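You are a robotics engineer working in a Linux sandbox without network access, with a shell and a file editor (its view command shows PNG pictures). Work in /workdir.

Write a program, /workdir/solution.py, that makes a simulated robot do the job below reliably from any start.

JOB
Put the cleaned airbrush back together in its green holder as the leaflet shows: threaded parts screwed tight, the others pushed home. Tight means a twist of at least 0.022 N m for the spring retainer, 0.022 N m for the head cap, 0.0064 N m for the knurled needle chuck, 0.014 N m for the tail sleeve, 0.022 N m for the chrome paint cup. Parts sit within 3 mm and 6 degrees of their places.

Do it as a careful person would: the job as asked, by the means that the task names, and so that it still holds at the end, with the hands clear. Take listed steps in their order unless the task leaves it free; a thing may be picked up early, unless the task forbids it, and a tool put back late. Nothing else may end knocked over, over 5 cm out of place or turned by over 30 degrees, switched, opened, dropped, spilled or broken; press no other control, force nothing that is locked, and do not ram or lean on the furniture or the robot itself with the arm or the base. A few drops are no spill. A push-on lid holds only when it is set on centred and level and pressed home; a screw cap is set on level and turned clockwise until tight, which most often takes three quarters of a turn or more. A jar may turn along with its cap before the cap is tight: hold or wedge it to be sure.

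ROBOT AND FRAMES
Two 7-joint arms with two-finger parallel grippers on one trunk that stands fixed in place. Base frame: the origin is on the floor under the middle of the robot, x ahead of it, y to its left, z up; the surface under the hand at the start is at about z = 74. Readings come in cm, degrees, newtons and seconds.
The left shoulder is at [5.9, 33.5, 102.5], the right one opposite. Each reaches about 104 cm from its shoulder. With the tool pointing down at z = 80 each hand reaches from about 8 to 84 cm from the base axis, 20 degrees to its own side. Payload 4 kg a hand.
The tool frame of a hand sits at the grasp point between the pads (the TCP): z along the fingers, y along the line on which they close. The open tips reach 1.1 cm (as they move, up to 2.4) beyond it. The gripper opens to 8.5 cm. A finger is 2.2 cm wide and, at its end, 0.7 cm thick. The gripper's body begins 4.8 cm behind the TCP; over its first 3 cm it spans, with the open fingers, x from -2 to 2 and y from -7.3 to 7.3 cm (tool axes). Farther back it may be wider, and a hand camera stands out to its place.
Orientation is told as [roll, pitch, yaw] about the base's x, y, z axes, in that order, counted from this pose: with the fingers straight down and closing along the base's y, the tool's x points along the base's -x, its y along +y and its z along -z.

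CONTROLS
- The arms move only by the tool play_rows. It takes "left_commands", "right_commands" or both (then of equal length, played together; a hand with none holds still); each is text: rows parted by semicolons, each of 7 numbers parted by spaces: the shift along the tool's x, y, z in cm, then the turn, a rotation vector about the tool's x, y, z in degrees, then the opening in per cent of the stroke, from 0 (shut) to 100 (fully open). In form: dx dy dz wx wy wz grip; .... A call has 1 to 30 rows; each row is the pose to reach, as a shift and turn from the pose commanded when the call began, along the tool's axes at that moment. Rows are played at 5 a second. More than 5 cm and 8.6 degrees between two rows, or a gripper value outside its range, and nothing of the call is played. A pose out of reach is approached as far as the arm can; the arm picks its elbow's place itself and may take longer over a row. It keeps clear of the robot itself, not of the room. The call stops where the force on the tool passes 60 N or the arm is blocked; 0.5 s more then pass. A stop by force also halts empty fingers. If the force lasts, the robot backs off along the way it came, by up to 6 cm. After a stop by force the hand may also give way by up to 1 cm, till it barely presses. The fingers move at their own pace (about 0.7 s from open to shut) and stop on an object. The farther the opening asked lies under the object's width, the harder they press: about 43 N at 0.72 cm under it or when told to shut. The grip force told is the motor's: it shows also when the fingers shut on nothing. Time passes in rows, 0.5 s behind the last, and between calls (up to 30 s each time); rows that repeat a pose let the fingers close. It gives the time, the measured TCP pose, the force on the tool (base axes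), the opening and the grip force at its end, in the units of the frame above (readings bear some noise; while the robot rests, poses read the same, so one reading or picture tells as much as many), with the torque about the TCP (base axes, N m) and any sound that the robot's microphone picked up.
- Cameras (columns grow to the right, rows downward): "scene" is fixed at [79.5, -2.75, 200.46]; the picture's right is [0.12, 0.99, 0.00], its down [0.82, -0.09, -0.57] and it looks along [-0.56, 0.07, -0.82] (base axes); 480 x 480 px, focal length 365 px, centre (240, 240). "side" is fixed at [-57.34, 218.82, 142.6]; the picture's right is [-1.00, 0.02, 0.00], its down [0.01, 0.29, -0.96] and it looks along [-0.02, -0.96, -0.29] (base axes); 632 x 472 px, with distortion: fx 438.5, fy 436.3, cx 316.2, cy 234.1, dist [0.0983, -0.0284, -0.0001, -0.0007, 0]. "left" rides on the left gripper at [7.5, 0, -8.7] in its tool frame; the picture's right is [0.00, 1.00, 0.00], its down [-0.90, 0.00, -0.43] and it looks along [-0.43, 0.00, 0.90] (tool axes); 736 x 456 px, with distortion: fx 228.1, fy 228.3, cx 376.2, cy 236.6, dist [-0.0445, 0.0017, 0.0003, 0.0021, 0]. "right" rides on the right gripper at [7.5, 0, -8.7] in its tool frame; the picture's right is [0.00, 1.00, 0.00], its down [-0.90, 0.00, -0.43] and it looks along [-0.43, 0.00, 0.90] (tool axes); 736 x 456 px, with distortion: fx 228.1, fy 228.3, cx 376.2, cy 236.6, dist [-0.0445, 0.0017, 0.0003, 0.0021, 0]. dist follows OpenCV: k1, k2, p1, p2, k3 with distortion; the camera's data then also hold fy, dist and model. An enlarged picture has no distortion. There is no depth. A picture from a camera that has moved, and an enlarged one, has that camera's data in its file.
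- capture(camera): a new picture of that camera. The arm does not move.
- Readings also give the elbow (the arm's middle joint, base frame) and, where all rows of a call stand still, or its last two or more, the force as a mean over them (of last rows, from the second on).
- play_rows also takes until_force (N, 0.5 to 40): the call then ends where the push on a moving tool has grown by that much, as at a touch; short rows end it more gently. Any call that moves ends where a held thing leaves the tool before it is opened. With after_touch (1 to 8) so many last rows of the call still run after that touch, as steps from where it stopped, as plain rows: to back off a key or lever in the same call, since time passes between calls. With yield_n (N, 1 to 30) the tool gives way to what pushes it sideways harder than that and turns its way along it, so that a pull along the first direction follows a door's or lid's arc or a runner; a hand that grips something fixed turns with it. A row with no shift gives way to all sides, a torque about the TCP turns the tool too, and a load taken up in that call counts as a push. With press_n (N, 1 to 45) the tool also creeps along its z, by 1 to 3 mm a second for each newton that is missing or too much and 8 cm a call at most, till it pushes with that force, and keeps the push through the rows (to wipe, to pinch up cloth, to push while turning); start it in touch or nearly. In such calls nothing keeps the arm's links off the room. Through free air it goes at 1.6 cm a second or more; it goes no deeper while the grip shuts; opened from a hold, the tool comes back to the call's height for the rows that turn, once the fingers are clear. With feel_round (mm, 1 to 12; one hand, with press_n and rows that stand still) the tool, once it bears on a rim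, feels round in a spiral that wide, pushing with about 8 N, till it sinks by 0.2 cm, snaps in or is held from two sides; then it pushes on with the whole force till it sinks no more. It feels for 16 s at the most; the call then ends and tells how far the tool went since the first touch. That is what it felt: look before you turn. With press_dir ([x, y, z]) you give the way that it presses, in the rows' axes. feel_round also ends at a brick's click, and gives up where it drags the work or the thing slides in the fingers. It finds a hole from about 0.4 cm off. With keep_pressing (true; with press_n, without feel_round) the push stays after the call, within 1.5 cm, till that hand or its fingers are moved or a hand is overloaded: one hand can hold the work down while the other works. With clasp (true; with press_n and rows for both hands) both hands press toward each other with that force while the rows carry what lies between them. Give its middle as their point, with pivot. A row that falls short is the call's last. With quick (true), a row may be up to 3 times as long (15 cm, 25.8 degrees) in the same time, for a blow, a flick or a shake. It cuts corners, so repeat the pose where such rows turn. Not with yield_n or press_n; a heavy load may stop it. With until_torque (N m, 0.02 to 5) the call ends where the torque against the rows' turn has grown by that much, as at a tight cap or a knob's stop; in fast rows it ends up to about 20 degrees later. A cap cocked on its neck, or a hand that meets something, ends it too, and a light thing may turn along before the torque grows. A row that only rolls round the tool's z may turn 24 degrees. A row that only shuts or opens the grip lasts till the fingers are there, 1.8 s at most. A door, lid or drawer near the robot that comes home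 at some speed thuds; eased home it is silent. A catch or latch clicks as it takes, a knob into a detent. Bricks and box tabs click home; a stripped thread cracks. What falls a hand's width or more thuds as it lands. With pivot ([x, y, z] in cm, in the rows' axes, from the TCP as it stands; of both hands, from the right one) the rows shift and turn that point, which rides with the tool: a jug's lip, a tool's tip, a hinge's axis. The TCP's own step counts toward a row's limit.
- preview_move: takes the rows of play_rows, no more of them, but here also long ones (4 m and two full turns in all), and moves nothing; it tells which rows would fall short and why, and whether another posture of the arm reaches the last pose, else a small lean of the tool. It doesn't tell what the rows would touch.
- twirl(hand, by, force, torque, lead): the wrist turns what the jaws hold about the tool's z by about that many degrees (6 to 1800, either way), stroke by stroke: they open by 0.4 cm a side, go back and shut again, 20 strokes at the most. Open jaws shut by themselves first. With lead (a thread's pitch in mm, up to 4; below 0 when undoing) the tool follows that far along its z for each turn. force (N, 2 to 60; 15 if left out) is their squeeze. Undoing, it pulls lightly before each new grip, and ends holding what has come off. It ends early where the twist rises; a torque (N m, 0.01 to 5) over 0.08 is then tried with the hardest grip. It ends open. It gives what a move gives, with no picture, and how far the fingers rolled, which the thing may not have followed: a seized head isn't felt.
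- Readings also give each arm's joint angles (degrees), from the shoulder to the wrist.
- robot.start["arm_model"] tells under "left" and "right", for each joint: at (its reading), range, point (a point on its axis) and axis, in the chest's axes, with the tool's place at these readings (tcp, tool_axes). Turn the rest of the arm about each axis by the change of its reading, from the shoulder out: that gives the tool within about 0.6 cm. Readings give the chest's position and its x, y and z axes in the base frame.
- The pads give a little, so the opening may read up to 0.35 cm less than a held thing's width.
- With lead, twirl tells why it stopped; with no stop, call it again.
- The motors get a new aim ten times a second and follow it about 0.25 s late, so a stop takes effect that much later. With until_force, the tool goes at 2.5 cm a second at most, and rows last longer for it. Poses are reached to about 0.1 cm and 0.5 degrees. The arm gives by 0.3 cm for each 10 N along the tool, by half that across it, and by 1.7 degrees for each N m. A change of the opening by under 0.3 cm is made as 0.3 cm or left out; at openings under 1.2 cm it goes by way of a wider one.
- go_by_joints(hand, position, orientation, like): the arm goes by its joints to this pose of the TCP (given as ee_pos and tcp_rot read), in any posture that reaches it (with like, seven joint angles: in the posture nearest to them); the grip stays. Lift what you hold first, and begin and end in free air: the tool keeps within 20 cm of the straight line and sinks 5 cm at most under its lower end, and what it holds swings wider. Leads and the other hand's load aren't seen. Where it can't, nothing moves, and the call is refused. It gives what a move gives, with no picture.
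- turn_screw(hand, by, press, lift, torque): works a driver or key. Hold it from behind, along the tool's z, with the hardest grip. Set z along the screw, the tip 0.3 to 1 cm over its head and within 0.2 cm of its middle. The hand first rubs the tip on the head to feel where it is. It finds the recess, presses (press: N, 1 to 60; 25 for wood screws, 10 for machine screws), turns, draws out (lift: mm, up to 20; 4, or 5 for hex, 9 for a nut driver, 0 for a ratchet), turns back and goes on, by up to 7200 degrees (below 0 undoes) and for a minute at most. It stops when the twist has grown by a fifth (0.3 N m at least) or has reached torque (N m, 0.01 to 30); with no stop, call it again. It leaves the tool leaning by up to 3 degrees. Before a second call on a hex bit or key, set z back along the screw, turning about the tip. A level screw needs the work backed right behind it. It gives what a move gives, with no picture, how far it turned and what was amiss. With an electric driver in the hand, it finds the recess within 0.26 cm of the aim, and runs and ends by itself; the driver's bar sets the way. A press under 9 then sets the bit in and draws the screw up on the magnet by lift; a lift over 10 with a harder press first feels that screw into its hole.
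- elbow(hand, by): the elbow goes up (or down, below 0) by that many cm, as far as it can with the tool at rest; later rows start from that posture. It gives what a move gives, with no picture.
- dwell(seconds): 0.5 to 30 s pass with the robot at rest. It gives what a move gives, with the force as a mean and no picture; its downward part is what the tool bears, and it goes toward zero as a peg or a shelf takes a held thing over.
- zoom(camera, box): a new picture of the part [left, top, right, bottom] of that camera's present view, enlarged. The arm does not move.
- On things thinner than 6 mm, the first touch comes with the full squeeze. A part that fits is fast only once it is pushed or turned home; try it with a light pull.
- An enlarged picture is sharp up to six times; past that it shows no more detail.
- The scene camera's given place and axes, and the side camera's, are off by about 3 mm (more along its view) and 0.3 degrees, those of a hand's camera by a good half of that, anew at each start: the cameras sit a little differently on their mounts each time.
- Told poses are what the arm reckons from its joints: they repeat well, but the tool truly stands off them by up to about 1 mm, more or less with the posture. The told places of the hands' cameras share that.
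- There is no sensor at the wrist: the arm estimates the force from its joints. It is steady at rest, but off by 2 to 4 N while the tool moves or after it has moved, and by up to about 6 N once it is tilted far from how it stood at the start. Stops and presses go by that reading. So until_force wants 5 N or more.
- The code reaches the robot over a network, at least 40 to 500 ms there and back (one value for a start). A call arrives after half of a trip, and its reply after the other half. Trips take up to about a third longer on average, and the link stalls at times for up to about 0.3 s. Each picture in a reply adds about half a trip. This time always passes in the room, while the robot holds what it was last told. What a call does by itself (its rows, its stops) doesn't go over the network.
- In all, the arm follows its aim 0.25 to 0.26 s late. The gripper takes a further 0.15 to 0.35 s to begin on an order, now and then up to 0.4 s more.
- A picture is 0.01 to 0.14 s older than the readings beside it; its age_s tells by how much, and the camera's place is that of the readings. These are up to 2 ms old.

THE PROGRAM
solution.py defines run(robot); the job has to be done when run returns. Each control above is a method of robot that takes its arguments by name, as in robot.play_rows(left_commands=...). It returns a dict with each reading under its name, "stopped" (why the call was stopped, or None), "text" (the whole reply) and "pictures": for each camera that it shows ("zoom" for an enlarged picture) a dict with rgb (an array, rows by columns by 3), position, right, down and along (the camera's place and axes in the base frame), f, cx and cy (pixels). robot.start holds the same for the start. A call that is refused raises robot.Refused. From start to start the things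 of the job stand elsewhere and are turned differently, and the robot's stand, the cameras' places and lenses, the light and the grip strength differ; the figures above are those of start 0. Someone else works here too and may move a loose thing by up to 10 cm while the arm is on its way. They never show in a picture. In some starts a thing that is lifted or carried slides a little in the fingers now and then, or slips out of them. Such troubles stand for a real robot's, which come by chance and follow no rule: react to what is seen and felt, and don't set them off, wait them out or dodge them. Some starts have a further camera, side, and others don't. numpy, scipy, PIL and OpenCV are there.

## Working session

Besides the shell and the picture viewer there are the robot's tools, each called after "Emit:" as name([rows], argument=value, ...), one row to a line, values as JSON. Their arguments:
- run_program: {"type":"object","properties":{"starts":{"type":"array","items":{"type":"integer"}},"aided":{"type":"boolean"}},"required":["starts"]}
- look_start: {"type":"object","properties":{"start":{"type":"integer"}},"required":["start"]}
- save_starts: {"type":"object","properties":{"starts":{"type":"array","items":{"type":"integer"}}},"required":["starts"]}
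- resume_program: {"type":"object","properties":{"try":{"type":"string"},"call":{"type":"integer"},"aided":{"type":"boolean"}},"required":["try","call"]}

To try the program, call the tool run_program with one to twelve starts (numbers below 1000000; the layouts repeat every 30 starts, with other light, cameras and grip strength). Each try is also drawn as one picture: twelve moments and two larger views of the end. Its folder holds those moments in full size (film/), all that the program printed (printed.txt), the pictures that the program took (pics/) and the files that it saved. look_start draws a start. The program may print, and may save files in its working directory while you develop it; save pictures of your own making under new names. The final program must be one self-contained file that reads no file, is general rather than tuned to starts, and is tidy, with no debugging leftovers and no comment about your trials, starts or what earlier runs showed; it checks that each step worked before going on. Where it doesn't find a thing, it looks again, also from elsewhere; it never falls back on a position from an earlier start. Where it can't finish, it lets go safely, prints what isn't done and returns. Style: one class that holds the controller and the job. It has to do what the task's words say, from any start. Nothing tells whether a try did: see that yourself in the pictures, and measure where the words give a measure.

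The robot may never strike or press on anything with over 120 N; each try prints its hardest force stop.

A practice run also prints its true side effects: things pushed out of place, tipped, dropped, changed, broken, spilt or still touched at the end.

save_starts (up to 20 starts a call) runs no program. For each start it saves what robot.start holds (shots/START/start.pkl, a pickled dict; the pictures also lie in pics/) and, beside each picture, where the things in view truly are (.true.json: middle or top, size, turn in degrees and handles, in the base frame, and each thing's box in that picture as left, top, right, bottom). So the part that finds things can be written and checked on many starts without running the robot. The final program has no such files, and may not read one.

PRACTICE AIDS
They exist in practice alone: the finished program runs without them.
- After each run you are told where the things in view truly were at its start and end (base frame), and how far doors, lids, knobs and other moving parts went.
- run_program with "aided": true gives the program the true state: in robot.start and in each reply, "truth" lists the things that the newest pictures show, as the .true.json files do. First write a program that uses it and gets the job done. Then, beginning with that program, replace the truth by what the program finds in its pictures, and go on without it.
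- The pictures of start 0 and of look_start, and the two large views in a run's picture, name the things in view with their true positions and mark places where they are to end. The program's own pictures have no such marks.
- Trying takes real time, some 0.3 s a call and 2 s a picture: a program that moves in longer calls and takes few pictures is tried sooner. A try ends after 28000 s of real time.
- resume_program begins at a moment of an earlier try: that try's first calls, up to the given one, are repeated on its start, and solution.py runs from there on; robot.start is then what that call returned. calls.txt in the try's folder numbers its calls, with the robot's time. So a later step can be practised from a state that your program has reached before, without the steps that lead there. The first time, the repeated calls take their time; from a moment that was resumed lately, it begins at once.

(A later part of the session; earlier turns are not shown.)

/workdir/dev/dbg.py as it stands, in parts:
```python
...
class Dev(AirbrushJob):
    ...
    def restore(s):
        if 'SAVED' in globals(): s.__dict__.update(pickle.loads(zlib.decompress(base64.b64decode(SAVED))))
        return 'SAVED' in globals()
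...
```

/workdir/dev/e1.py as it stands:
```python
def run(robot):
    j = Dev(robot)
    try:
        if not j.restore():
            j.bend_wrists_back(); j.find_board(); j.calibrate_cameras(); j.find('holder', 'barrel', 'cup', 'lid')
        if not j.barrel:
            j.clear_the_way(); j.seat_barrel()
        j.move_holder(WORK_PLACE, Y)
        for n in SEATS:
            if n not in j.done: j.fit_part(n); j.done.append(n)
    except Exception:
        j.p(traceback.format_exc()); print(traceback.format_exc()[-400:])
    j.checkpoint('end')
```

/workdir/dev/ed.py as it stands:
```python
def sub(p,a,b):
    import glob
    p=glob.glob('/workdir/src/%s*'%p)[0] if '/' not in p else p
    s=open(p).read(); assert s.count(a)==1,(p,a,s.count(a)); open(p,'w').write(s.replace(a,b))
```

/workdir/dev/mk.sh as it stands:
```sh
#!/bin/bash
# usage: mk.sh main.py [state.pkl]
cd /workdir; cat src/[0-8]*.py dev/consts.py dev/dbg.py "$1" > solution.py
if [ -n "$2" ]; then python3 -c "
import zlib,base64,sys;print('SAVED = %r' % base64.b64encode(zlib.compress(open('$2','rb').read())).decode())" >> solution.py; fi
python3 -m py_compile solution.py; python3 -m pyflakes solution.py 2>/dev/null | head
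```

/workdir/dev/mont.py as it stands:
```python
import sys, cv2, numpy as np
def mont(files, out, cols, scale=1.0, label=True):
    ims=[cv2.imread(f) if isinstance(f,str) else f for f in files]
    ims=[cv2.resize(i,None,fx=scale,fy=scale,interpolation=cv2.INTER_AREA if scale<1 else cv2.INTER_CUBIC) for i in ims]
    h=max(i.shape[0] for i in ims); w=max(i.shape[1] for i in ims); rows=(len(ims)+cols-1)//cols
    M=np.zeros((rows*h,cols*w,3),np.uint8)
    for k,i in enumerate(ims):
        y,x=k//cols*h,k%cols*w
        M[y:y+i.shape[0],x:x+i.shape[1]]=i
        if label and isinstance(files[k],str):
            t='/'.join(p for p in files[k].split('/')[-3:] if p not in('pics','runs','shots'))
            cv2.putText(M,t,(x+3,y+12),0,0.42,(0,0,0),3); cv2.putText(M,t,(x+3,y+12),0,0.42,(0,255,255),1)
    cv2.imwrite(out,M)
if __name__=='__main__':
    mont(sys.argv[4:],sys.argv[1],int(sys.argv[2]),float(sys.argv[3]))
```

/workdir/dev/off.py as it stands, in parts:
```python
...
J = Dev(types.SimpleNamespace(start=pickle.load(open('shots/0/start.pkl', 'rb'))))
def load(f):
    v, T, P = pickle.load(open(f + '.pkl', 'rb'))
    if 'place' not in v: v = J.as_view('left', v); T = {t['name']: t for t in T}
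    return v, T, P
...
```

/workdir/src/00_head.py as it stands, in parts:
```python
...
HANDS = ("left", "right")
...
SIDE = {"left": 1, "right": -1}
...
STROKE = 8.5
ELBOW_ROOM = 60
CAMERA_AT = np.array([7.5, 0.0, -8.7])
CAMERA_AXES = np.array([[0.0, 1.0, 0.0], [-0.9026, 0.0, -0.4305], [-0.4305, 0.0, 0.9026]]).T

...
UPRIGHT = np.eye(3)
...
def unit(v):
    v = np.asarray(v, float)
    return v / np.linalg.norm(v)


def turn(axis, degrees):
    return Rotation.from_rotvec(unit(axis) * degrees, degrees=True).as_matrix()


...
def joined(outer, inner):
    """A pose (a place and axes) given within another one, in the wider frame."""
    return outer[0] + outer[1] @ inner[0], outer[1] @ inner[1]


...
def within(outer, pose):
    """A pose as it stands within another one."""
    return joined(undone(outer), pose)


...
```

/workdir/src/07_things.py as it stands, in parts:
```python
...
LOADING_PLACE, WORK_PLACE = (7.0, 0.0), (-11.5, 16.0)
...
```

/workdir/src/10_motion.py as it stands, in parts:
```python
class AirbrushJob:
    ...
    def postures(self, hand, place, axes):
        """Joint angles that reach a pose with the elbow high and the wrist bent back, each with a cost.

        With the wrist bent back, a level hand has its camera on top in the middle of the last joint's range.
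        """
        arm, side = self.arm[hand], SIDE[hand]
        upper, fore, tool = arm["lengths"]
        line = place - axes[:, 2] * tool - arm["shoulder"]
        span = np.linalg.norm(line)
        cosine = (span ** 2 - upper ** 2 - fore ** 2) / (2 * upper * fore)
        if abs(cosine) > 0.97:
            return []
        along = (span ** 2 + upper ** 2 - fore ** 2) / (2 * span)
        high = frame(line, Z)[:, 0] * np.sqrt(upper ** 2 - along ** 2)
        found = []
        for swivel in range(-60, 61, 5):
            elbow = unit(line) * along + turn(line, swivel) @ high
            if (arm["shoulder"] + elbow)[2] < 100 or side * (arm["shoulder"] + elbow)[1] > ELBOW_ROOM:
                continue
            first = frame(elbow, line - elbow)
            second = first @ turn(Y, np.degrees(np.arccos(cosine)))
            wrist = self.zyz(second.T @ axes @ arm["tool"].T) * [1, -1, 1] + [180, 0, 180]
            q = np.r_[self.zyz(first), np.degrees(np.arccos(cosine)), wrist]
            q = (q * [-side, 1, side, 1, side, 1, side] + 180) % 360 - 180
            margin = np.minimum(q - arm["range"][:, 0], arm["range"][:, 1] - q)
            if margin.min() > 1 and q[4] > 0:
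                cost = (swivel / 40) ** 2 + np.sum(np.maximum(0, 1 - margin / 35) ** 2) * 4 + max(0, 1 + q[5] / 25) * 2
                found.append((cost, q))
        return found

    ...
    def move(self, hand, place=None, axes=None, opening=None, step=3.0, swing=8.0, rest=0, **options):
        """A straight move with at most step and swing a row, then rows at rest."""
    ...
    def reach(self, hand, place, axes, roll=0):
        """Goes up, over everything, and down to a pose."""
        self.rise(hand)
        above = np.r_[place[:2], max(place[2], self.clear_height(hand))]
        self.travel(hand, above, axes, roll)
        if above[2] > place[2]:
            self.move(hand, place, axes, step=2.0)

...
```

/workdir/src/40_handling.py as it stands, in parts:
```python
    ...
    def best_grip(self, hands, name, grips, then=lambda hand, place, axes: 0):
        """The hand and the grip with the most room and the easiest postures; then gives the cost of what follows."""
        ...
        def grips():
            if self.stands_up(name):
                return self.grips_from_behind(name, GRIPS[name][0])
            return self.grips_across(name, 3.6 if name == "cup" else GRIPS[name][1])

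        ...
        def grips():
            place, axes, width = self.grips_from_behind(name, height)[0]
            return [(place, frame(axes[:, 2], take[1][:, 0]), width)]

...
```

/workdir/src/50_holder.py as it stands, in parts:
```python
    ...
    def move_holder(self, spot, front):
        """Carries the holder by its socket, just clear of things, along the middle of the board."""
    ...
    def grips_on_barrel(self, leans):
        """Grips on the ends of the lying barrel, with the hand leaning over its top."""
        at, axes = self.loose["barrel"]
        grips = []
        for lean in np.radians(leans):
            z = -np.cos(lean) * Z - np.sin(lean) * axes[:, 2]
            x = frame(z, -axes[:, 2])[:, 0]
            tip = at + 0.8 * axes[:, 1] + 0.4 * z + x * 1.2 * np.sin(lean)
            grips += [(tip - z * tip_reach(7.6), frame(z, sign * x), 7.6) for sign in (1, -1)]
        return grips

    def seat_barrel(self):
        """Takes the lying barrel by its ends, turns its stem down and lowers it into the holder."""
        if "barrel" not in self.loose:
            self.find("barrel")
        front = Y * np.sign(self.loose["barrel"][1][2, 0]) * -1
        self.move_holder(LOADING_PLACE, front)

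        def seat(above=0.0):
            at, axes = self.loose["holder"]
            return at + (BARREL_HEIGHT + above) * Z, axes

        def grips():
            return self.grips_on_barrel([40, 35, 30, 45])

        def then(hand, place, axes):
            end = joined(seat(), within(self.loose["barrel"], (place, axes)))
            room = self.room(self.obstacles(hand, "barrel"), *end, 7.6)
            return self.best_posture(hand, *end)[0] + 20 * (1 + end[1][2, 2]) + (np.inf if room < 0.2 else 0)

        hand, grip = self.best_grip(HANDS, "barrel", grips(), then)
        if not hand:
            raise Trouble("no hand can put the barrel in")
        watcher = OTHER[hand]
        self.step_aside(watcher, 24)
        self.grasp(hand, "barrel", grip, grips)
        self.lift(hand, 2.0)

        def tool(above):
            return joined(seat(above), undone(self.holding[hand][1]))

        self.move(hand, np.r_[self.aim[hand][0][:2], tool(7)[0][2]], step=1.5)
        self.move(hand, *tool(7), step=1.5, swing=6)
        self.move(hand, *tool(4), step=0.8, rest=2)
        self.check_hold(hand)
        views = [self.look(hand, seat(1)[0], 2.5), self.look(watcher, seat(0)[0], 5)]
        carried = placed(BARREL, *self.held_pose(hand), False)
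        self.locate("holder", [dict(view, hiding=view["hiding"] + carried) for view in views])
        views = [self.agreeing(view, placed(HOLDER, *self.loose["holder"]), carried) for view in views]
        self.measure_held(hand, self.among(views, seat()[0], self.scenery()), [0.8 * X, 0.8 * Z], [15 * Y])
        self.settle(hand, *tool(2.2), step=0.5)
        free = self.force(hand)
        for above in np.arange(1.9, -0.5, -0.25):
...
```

View /workdir/runs/048_start7/film/11_228s.png

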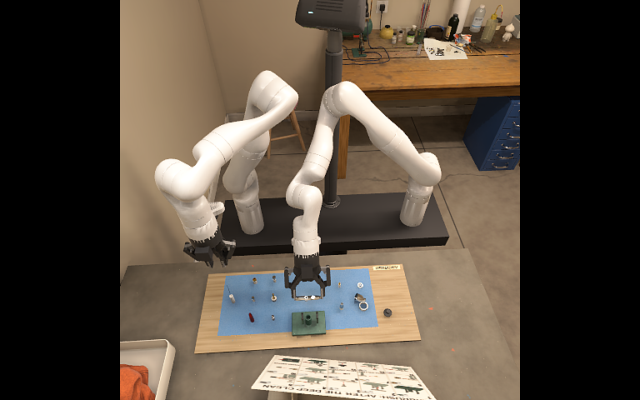

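View /workdir/start0/pics/000_side.png

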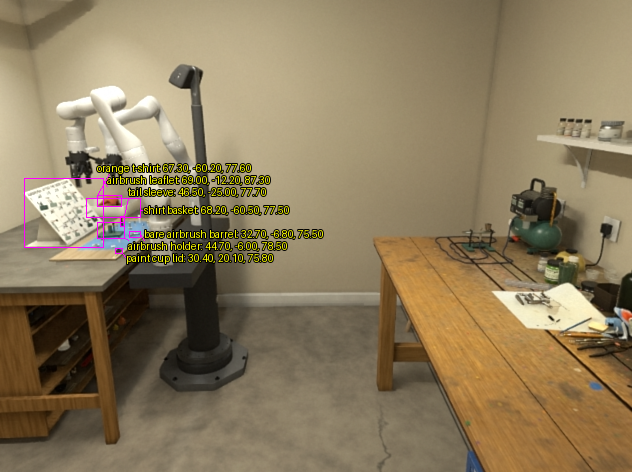

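```bash
cd /workdir; cat > dev/t.py <<'E'
def run(robot):
    j = Dev(robot); j.restore()
    print(robot.start['text'][:900])
E
dev/mk.sh dev/t.py runs/048_start7/state_101.pkl
cat > dev/x.py <<'E'
exec(open('/workdir/dev/off.py').read())
import json
S=pickle.load(open('shots/0/start.pkl','rb'))
v=S['pictures']['scene']; print({k:x for k,x in v.items() if k!='rgb'})
cv2.imwrite('v/a.png',cv2.resize(v['rgb'][:,:,::-1],None,fx=2,fy=2))
E
python3 dev/x.py
```

```text
{'position': array([ 79.5 ,  -2.75, 200.46]), 'right': array([0.12, 0.99, 0.  ]), 'down': array([ 0.82, -0.09, -0.57]), 'along': array([-0.56,  0.07, -0.82]), 'f': 365.4, 'cx': 240.0, 'cy': 240.0, 'age_s': 0.049}
```

Emit:
resume_program(try="048_start7", call=101)

```text
start 7: the program ran to its end; ended at 228 s after 0 calls; force stops 0; side effects: ab body is still touched; picture: runs/049_start7/film.png
truly, at the start (base frame, cm): airbrush holder middle [43.0, -11.5, 78.5], turned -90.0 degrees; bare airbrush barrel middle [32.7, -11.8, 75.5], turned 0.0 degrees; return spring middle [46.5, -23.0, 77.0], turned -90.0 degrees; trigger button middle [32.5, -23.0, 77.1], turned -90.0 degrees; needle tube middle [39.5, -23.0, 77.1], turned -90.0 degrees; spring retainer middle [32.5, -30.0, 76.9], turned -90.0 degrees; brass nozzle middle [36.0, 0.0, 77.3], turned -90.0 degrees; head cap middle [44.0, 0.0, 77.2], turned -90.0 degrees; long needle middle [39.5, -36.9, 80.8], turned -90.0 degrees; knurled needle chuck middle [39.5, -30.0, 77.1], turned -90.0 degrees; tail sleeve middle [46.5, -30.0, 77.7], turned -90.0 degrees; chrome paint cup middle [41.3, 6.8, 76.0], turned 75.0 degrees; paint cup lid middle [53.5, -14.4, 75.8], turned -143.0 degrees; airbrush board middle [42.0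, -11.5, 76.7], turned -90.0 degrees; airbrush leaflet middle [70.2, -2.8, 87.3], turned -98.0 degrees; orange t-shirt middle [67.3, -65.2, 77.6], its own corners (two of the hem, then the upper outer ends) [[67.8, -73.1, 74.5], [66.9, -65.9, 74.5], [77.1, -60.2, 74.5], [59.6, -70.7, 74.5]], the middle of its top edge [69.6, -56.8, 74.9], 21% lying open
truly, at the end (base frame, cm): airbrush holder middle [48.9, -11.3, 78.5], turned -90.0 degrees; bare airbrush barrel middle [45.8, -11.2, 87.3], turned 1.0 degrees; trigger button middle [32.5, -23.0, 77.1], turned -90.0 degrees; needle tube middle [39.5, -23.0, 77.1], turned -90.0 degrees; spring retainer middle [32.5, -30.0, 76.9], turned -90.0 degrees; brass nozzle middle [36.0, 0.0, 77.3], turned -90.0 degrees; head cap middle [44.0, 0.0, 77.2], turned -90.0 degrees; long needle middle [39.5, -36.9, 80.8], turned -90.0 degrees; knurled needle chuck middle [39.5, -30.0, 77.1], turned -90.0 degrees; tail sleeve middle [46.5, -30.0, 77.7], turned -90.0 degrees; chrome paint cup middle [41.3, 6.9, 76.0], turned 75.0 degrees; paint cup lid middle [46.7, 15.3, 75.8], turned -141.0 degrees; airbrush board middle [42.0, -11.5, 76.7], turned -90.0 degrees; airbrush leaflet middle [70.2, -2.8, 87.3], turned -98.0 degrees
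t: 227.7
left_ee_pos: [45.12, -10.91, 89.12]
left_tcp_rot: [-0.2, -31.7, 0.0]
left_wrist_force: [0.5, 1.4, -0.9]
left_ft_torque: [-0.09, 0.17, -0.22]
left_width: 7.6
left_finger_force: 43.8
left_joint angles: [94.8, 47.6, 55.9, 94.6, 159.3, -35.2, -41.6]
left_elbow: [4.2, 1.61, 130.5]
left hand out of reach, approached as far as the arm can: row 13 (row 13: the arm would meet the robot's body; short by 0.9 cm and 6.0 degrees)
right_ee_pos: [42.23, -35.51, 105.92]
right_tcp_rot: [-0.1, -0.1, 0.1]
right_wrist_force: [-1.8, 1.2, 0.0]
right_ft_torque: [-0.32, -0.38, -0.02]
right_width: 2.91
right_finger_force: 0.1
right_joint angles: [59.4, 26.3, 93.4, 97.3, 153.7, -84.9, 37.0]
right_elbow: [16.81, -17.1, 139.92]
left joints allow a turn about the tool's z of: [230.0, 0.0]
chest position: [0.01, 0.02, 102.48]
chest axes: [[1.0, 0.0, 0.0], [0.0, 1.0, 0.0], [0.0, 0.0, 1.0]]
```

View /workdir/v/a.png

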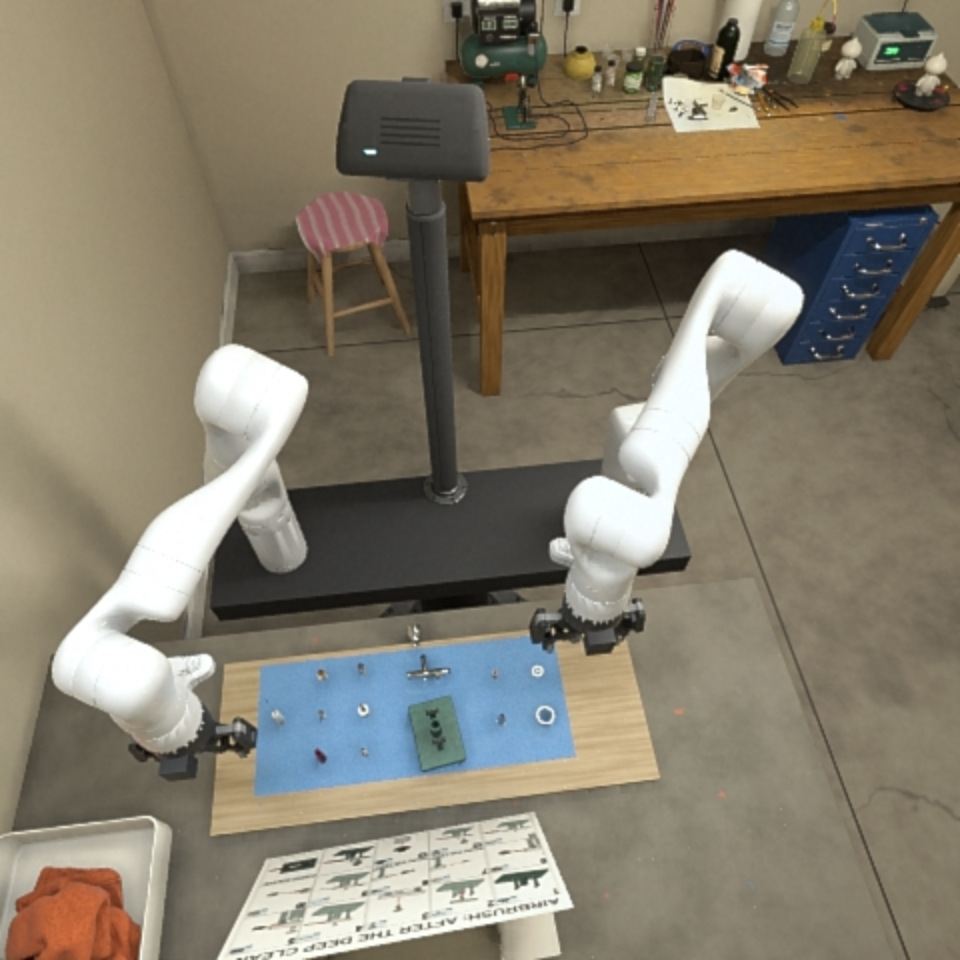

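```bash
cd /workdir; python3 - <<'E'
exec(open('dev/ed.py').read())
sub('10_','''            elbow = unit(line) * along + turn(line, swivel) @ high
            if (arm["shoulder"] + elbow)[2] < 100 or side * (arm["shoulder"] + elbow)[1] > ELBOW_ROOM:
                continue
''','''            elbow = unit(line) * along + turn(line, swivel) @ high
            x, y, z = arm["shoulder"] + elbow
            to_mast = np.hypot(x - MAST_AT, max(0, side * y))
            if z < 100 or side * y > ELBOW_ROOM or to_mast < 13:
                continue
''')
sub('10_','''                found.append((cost, q))''','''                found.append((cost + max(0, 20 - to_mast) / 3, q))''')
sub('00_','ELBOW_ROOM = 60\n','ELBOW_ROOM = 60\nMAST_AT = -4\n')
E
cat > dev/x.py <<'E'
exec(open('/workdir/dev/off.py').read())
def bp(h,p,a,roll=0): return min([c for c,q in J.postures(h,p,a) if abs(q[6])+roll<172],default=np.inf)
for bx in (40,45,51,57):
  for by in (-11.5,0,8.5):
    B=np.array([bx,by,74.9]); J.board=(B,UPRIGHT); bar=(B+[-7.83,0,.65],turn(Y,90)); J.loose={'barrel':bar}
    res=[]
    for h in HANDS:
      for lean in (30,35,40,45,50):
        for g in J.grips_on_barrel([lean]):
          c0=bp(h,g[0],g[1],35)+bp(h,g[0]+12*Z,g[1],35)
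          if c0==np.inf: continue
          for yaw in (0,30,45,60,90,-30,-45,-60,-90):
            seat=(B+[7,0,7.15],turn(Z,yaw)); end=joined(seat,within(bar,g[:2]))
            res.append((round(c0+bp(h,*end)+bp(h,end[0]+7*Z,end[1]),1),round(c0,1),h[0],lean,yaw))
    res.sort(); print(bx,by,[tuple(float(x) if not isinstance(x,(str,int)) else x for x in r) for r in res[:4]],'| yaw0',[(float(r[0]),)+r[2:4] for r in res if r[4]==0][:2])
E
python3 dev/x.py
```

```text
40 -11.5 [(1.2, 0.9, 'l', 35, -90), (1.4, 1.4, 'l', 40, -90), (1.5, 0.7, 'l', 30, -90), (1.9, 1.3, 'r', 40, 90)] | yaw0 [(13.8, 'r', 50), (inf, 'l', 30)]
40 0 [(1.3, 1.0, 'l', 40, -90), (1.4, 1.4, 'l', 45, -90), (1.6, 0.8, 'l', 35, -90), (1.6, 1.0, 'r', 40, 90)] | yaw0 [(inf, 'l', 30), (inf, 'r', 30)]
40 8.5 [(1.5, 1.2, 'l', 40, -90), (1.5, 1.2, 'r', 40, 90), (1.6, 0.8, 'r', 35, 90), (1.6, 1.0, 'l', 35, -90)] | yaw0 [(inf, 'r', 30), (inf, 'r', 35)]
45 -11.5 [(1.4, 1.3, 'l', 30, -90), (1.7, 1.4, 'r', 35, 90), (1.8, 1.2, 'r', 30, 90), (1.9, 1.9, 'l', 35, -90)] | yaw0 [(10.5, 'r', 50), (11.5, 'r', 45)]
45 0 [(1.4, 1.3, 'l', 35, -90), (1.5, 1.0, 'l', 30, -90), (1.6, 1.2, 'r', 35, 90), (1.8, 1.0, 'r', 30, 90)] | yaw0 [(inf, 'l', 30), (inf, 'r', 30)]
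45 8.5 [(1.6, 1.2, 'l', 30, -90), (1.6, 1.4, 'l', 35, -90), (1.7, 1.1, 'r', 30, 90), (1.8, 1.6, 'r', 35, 90)] | yaw0 [(10.9, 'l', 50), (12.6, 'l', 45)]
51 -11.5 [(1.8, 1.7, 'r', 30, 90), (2.2, 2.2, 'r', 35, 90), (2.9, 2.9, 'l', 30, -90), (3.1, 3.1, 'r', 40, 90)] | yaw0 [(8.1, 'r', 40), (8.7, 'r', 45)]
51 0 [(1.7, 1.7, 'l', 30, -90), (1.7, 1.7, 'r', 30, 90), (2.5, 2.5, 'l', 35, -90), (2.5, 2.5, 'r', 35, 90)] | yaw0 [(13.9, 'l', 45), (14.4, 'r', 45)]
51 8.5 [(1.7, 1.7, 'l', 30, -90), (2.2, 2.2, 'l', 35, -90), (2.5, 2.4, 'r', 30, 90), (3.2, 3.2, 'l', 40, -90)] | yaw0 [(8.7, 'l', 40), (9.2, 'l', 45)]
57 -11.5 [(2.5, 2.5, 'r', 30, 90), (3.7, 2.5, 'r', 30, 60), (3.8, 3.8, 'r', 35, 90), (4.3, 3.8, 'r', 35, 60)] | yaw0 [(6.6, 'r', 30), (7.0, 'r', 35)]
57 0 [(3.3, 3.3, 'l', 30, -90), (3.3, 3.3, 'r', 30, 90), (3.8, 3.3, 'l', 30, -60), (4.1, 3.3, 'r', 30, 60)] | yaw0 [(13.2, 'l', 35), (13.7, 'l', 30)]
57 8.5 [(2.7, 2.7, 'l', 30, -90), (3.4, 2.7, 'l', 30, -60), (4.0, 4.0, 'l', 35, -90), (4.2, 2.7, 'l', 30, -45)] | yaw0 [(7.2, 'l', 35), (7.8, 'l', 30)]
```

```bash
cd /workdir; cat > dev/x.py <<'E'
exec(open('/workdir/dev/off.py').read())
def bp(h,p,a,roll=0): return min([(c,tuple(q.round())) for c,q in J.postures(h,p,a) if abs(q[6])+roll<172],default=(np.inf,()))
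for bx in (40,48,57):
  for by in (-11.5,0):
    B=np.array([bx,by,74.9]); J.board=(B,UPRIGHT); bar=(B+[-7.83,0,.65],turn(Y,90)); J.loose={'barrel':bar}
    res=[]
    for h in HANDS:
      for lean in (20,25,30,35,40,45,50):
        for g in J.grips_on_barrel([lean]):
          c0=bp(h,g[0],g[1],35)[0]+bp(h,g[0]+12*Z,g[1],35)[0]
          if c0==np.inf: continue
          for yaw in (0,30,45,60,90,-30,-45,-60,-90):
            seat=(B+[7,0,7.15],turn(Z,yaw)); end=joined(seat,within(bar,g[:2]))
            res.append((round(c0+bp(h,*end)[0]+bp(h,end[0]+7*Z,end[1])[0],1),round(c0,1),h[0],lean,yaw,g[1][:,0].round(1),end[1][:,0].round(1),np.array(bp(h,*g[:2])[1]),np.array(bp(h,*end)[1])))
    res.sort(key=lambda r:r[0]); print(bx,by)
    for r in res[:2]+[r for r in res if r[5][2]>0][:2]: print('  ',*r)
E
python3 dev/x.py
```

```text
40 -11.5
   1.2 0.9 l 35 -90 [-0.8  0.   0.6] [-0.   0.6 -0.8] [ 53.  64.  17.  65. 143. -84. -27.] [ 32.  52.  13. 104.  81. -58. 149.]
   1.4 1.4 l 40 -90 [-0.8  0.   0.6] [-0.   0.6 -0.8] [ 48.  67.  11.  60. 145. -88. -29.] [ 26.  49.   0. 103.  90. -44. 143.]
   1.2 0.9 l 35 -90 [-0.8  0.   0.6] [-0.   0.6 -0.8] [ 53.  64.  17.  65. 143. -84. -27.] [ 32.  52.  13. 104.  81. -58. 149.]
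   1.4 1.4 l 40 -90 [-0.8  0.   0.6] [-0.   0.6 -0.8] [ 48.  67.  11.  60. 145. -88. -29.] [ 26.  49.   0. 103.  90. -44. 143.]
40 0
   1.3 1.0 l 40 -90 [-0.8  0.   0.6] [-0.   0.6 -0.8] [ 45.  60.  17.  80. 145. -82. -13.] [ -2.  49. -20. 111. 107. -36. 146.]
   1.4 1.4 l 45 -90 [-0.7  0.   0.7] [-0.   0.7 -0.7] [ 43.  63.  17.  76. 145. -87. -13.] [  9.  45.  -7. 110. 106. -40. 142.]
   1.3 1.0 l 40 -90 [-0.8  0.   0.6] [-0.   0.6 -0.8] [ 45.  60.  17.  80. 145. -82. -13.] [ -2.  49. -20. 111. 107. -36. 146.]
   1.4 1.4 l 45 -90 [-0.7  0.   0.7] [-0.   0.7 -0.7] [ 43.  63.  17.  76. 145. -87. -13.] [  9.  45.  -7. 110. 106. -40. 142.]
48 -11.5
   1.5 1.0 l 20 -90 [-0.9  0.   0.3] [-0.   0.3 -0.9] [ 54.  62.  23.  63. 146. -76. -27.] [ 23.  65.  11.  89.  79. -73. 150.]
   1.5 1.3 l 25 -90 [-0.9  0.   0.4] [-0.   0.4 -0.9] [ 52.  66.  22.  57. 144. -83. -27.] [ 18.  62.   0.  89.  88. -60. 147.]
   1.5 1.0 l 20 -90 [-0.9  0.   0.3] [-0.   0.3 -0.9] [ 54.  62.  23.  63. 146. -76. -27.] [ 23.  65.  11.  89.  79. -73. 150.]
   1.5 1.3 l 25 -90 [-0.9  0.   0.4] [-0.   0.4 -0.9] [ 52.  66.  22.  57. 144. -83. -27.] [ 18.  62.   0.  89.  88. -60. 147.]
48 0
   1.4 1.3 l 30 -90 [-0.9  0.   0.5] [-0.   0.5 -0.9] [ 45.  61.  23.  73. 146. -81. -13.] [ -1.  58. -12.  95. 107. -53. 145.]
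   1.5 1.1 l 25 -90 [-0.9  0.   0.4] [-0.   0.4 -0.9] [ 47.  58.  24.  78. 146. -74. -13.] [ -6.  61. -17.  94. 107. -53. 149.]
   1.4 1.3 l 30 -90 [-0.9  0.   0.5] [-0.   0.5 -0.9] [ 45.  61.  23.  73. 146. -81. -13.] [ -1.  58. -12.  95. 107. -53. 145.]
   1.5 1.1 l 25 -90 [-0.9  0.   0.4] [-0.   0.4 -0.9] [ 47.  58.  24.  78. 146. -74. -13.] [ -6.  61. -17.  94. 107. -53. 149.]
57 -11.5
   1.5 1.5 r 20 90 [-0.9  0.   0.3] [-0.  -0.3 -0.9] [ 38.  58.  30.  76. 148. -73.  -1.] [-11.  68.  -5.  76. 112. -75. 143.]
   1.8 1.8 r 25 90 [-0.9  0.   0.4] [-0.  -0.4 -0.9] [ 36.  62.  29.  70. 148. -80.  -2.] [ -7.  65.   0.  77. 111. -75. 141.]
   1.5 1.5 r 20 90 [-0.9  0.   0.3] [-0.  -0.3 -0.9] [ 38.  58.  30.  76. 148. -73.  -1.] [-11.  68.  -5.  76. 112. -75. 143.]
   1.8 1.8 r 25 90 [-0.9  0.   0.4] [-0.  -0.4 -0.9] [ 36.  62.  29.  70. 148. -80.  -2.] [ -7.  65.   0.  77. 111. -75. 141.]
57 0
   1.5 1.5 l 20 -90 [-0.9  0.   0.3] [-0.   0.3 -0.9] [ 43.  63.  28.  63. 146. -80. -13.] [  3.  70.   0.  72. 100. -72. 139.]
   1.5 1.5 r 20 90 [-0.9  0.   0.3] [-0.  -0.3 -0.9] [ 44.  64.  28.  61. 146. -80. -15.] [  3.  68.   0.  77.  99. -72. 143.]
   1.5 1.5 l 20 -90 [-0.9  0.   0.3] [-0.   0.3 -0.9] [ 43.  63.  28.  63. 146. -80. -13.] [  3.  70.   0.  72. 100. -72. 139.]
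   1.5 1.5 r 20 90 [-0.9  0.   0.3] [-0.  -0.3 -0.9] [ 44.  64.  28.  61. 146. -80. -15.] [  3.  68.   0.  77.  99. -72. 143.]
```

```bash
cd /workdir; python3 - <<'E'
exec(open('dev/ed.py').read())
sub('50_','''        front = Y * np.sign(self.loose["barrel"][1][2, 0]) * -1
        self.move_holder(LOADING_PLACE, front)
''','''        at, axes = self.loose["barrel"]
        hand = "left" if at[1] > 0 else "right"
        self.move_holder(LOADING_PLACE, -X * SIDE[hand] * np.sign(axes[2, 0]))
''')
sub('50_','[40, 35, 30, 45]','[40, 35, 30, 25]')
sub('50_','''        hand, grip = self.best_grip(HANDS, "barrel", grips(), then)''','''        hand, grip = self.best_grip([hand], "barrel", grips(), then)''')
sub('50_','''        self.move(hand, np.r_[self.aim[hand][0][:2], tool(7)[0][2]], step=1.5)
        self.move(hand, *tool(7), step=1.5, swing=6)
        self.move(hand, *tool(4), step=0.8, rest=2)
''','''        self.reach(hand, *tool(7))
        self.move(hand, *tool(4), step=0.8, rest=2)
''')
E
dev/mk.sh dev/e1.py runs/047_start7/state_60.pkl
```

```text
(no output)
```

Emit:
resume_program(try="047_start7", call=60, aided=true)

```text
start 7: the program ran to its end; ended at 1018 s after 413 calls; force stops 0; side effects: ab body is still touched; picture: runs/050_start7/film.png
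truly, at the start (base frame, cm): airbrush holder middle [43.0, -11.5, 78.5], turned -90.0 degrees; bare airbrush barrel middle [32.7, -11.8, 75.5], turned 0.0 degrees; return spring middle [46.5, -23.0, 77.0], turned -90.0 degrees; trigger button middle [32.5, -23.0, 77.1], turned -90.0 degrees; needle tube middle [39.5, -23.0, 77.1], turned -90.0 degrees; spring retainer middle [32.5, -30.0, 76.9], turned -90.0 degrees; brass nozzle middle [36.0, 0.0, 77.3], turned -90.0 degrees; head cap middle [44.0, 0.0, 77.2], turned -90.0 degrees; long needle middle [39.5, -36.9, 80.8], turned -90.0 degrees; knurled needle chuck middle [39.5, -30.0, 77.1], turned -90.0 degrees; tail sleeve middle [46.5, -30.0, 77.7], turned -90.0 degrees; chrome paint cup middle [41.3, 6.8, 76.0], turned 75.0 degrees; paint cup lid middle [53.5, -14.4, 75.8], turned -143.0 degrees; airbrush board middle [42.0, -11.5, 76.7], turned -90.0 degrees; airbrush leaflet middle [70.2, -2.8, 87.3], turned -98.0 degrees; orange t-shirt middle [67.3, -65.2, 77.6], its own corners (two of the hem, then the upper outer ends) [[67.8, -73.1, 74.5], [66.9, -65.9, 74.5], [77.1, -60.2, 74.5], [59.6, -70.7, 74.5]], the middle of its top edge [69.6, -56.8, 74.9], 21% lying open
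truly, at the end (base frame, cm): airbrush holder middle [30.5, 4.3, 78.5], turned -90.0 degrees; bare airbrush barrel middle [30.5, 4.8, 80.6], turned 95.0 degrees; return spring middle [30.5, 2.6, 82.0], turned 180.0 degrees; trigger button middle [30.5, 4.3, 83.3], turned 1.0 degrees; needle tube middle [30.5, 1.7, 82.1], turned -180.0 degrees; spring retainer middle [30.5, 1.1, 82.1], turned -180.0 degrees; brass nozzle middle [36.0, 0.2, 77.3], turned -90.0 degrees; head cap middle [44.0, 0.2, 77.2], turned -90.0 degrees; long needle middle [39.5, -36.7, 80.8], turned -90.0 degrees; knurled needle chuck middle [39.5, -29.8, 77.1], turned -90.0 degrees; tail sleeve middle [46.5, -29.8, 77.7], turned -90.0 degrees; chrome paint cup middle [41.3, 7.1, 76.1], turned 78.0 degrees; paint cup lid middle [46.7, 15.5, 75.8], turned -141.0 degrees; airbrush board middle [42.0, -11.3, 76.7], turned -90.0 degrees; airbrush leaflet middle [70.2, -2.8, 87.3], turned -98.0 degrees
l
    self.travel(hand, (start + place) / 2, halfway, splits=splits - 1)
    ~~~~~~~~~~~^^^^^^^^^^^^^^^^^^^^^^^^^^^^^^^^^^^^^^^^^^^^^^^^^^^^^^^
  File "solution.py", line 504, in travel
    self.hop(hand, posture, (place, axes))
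    ~~~~~~~~^^^^^^^^^^^^^^^^^^^^^^^^^^^^^^
  File "solution.py", line 484, in hop
    raise Trouble(str(refusal))
<run_path>.Trouble: it found no way there; nothing moved
```

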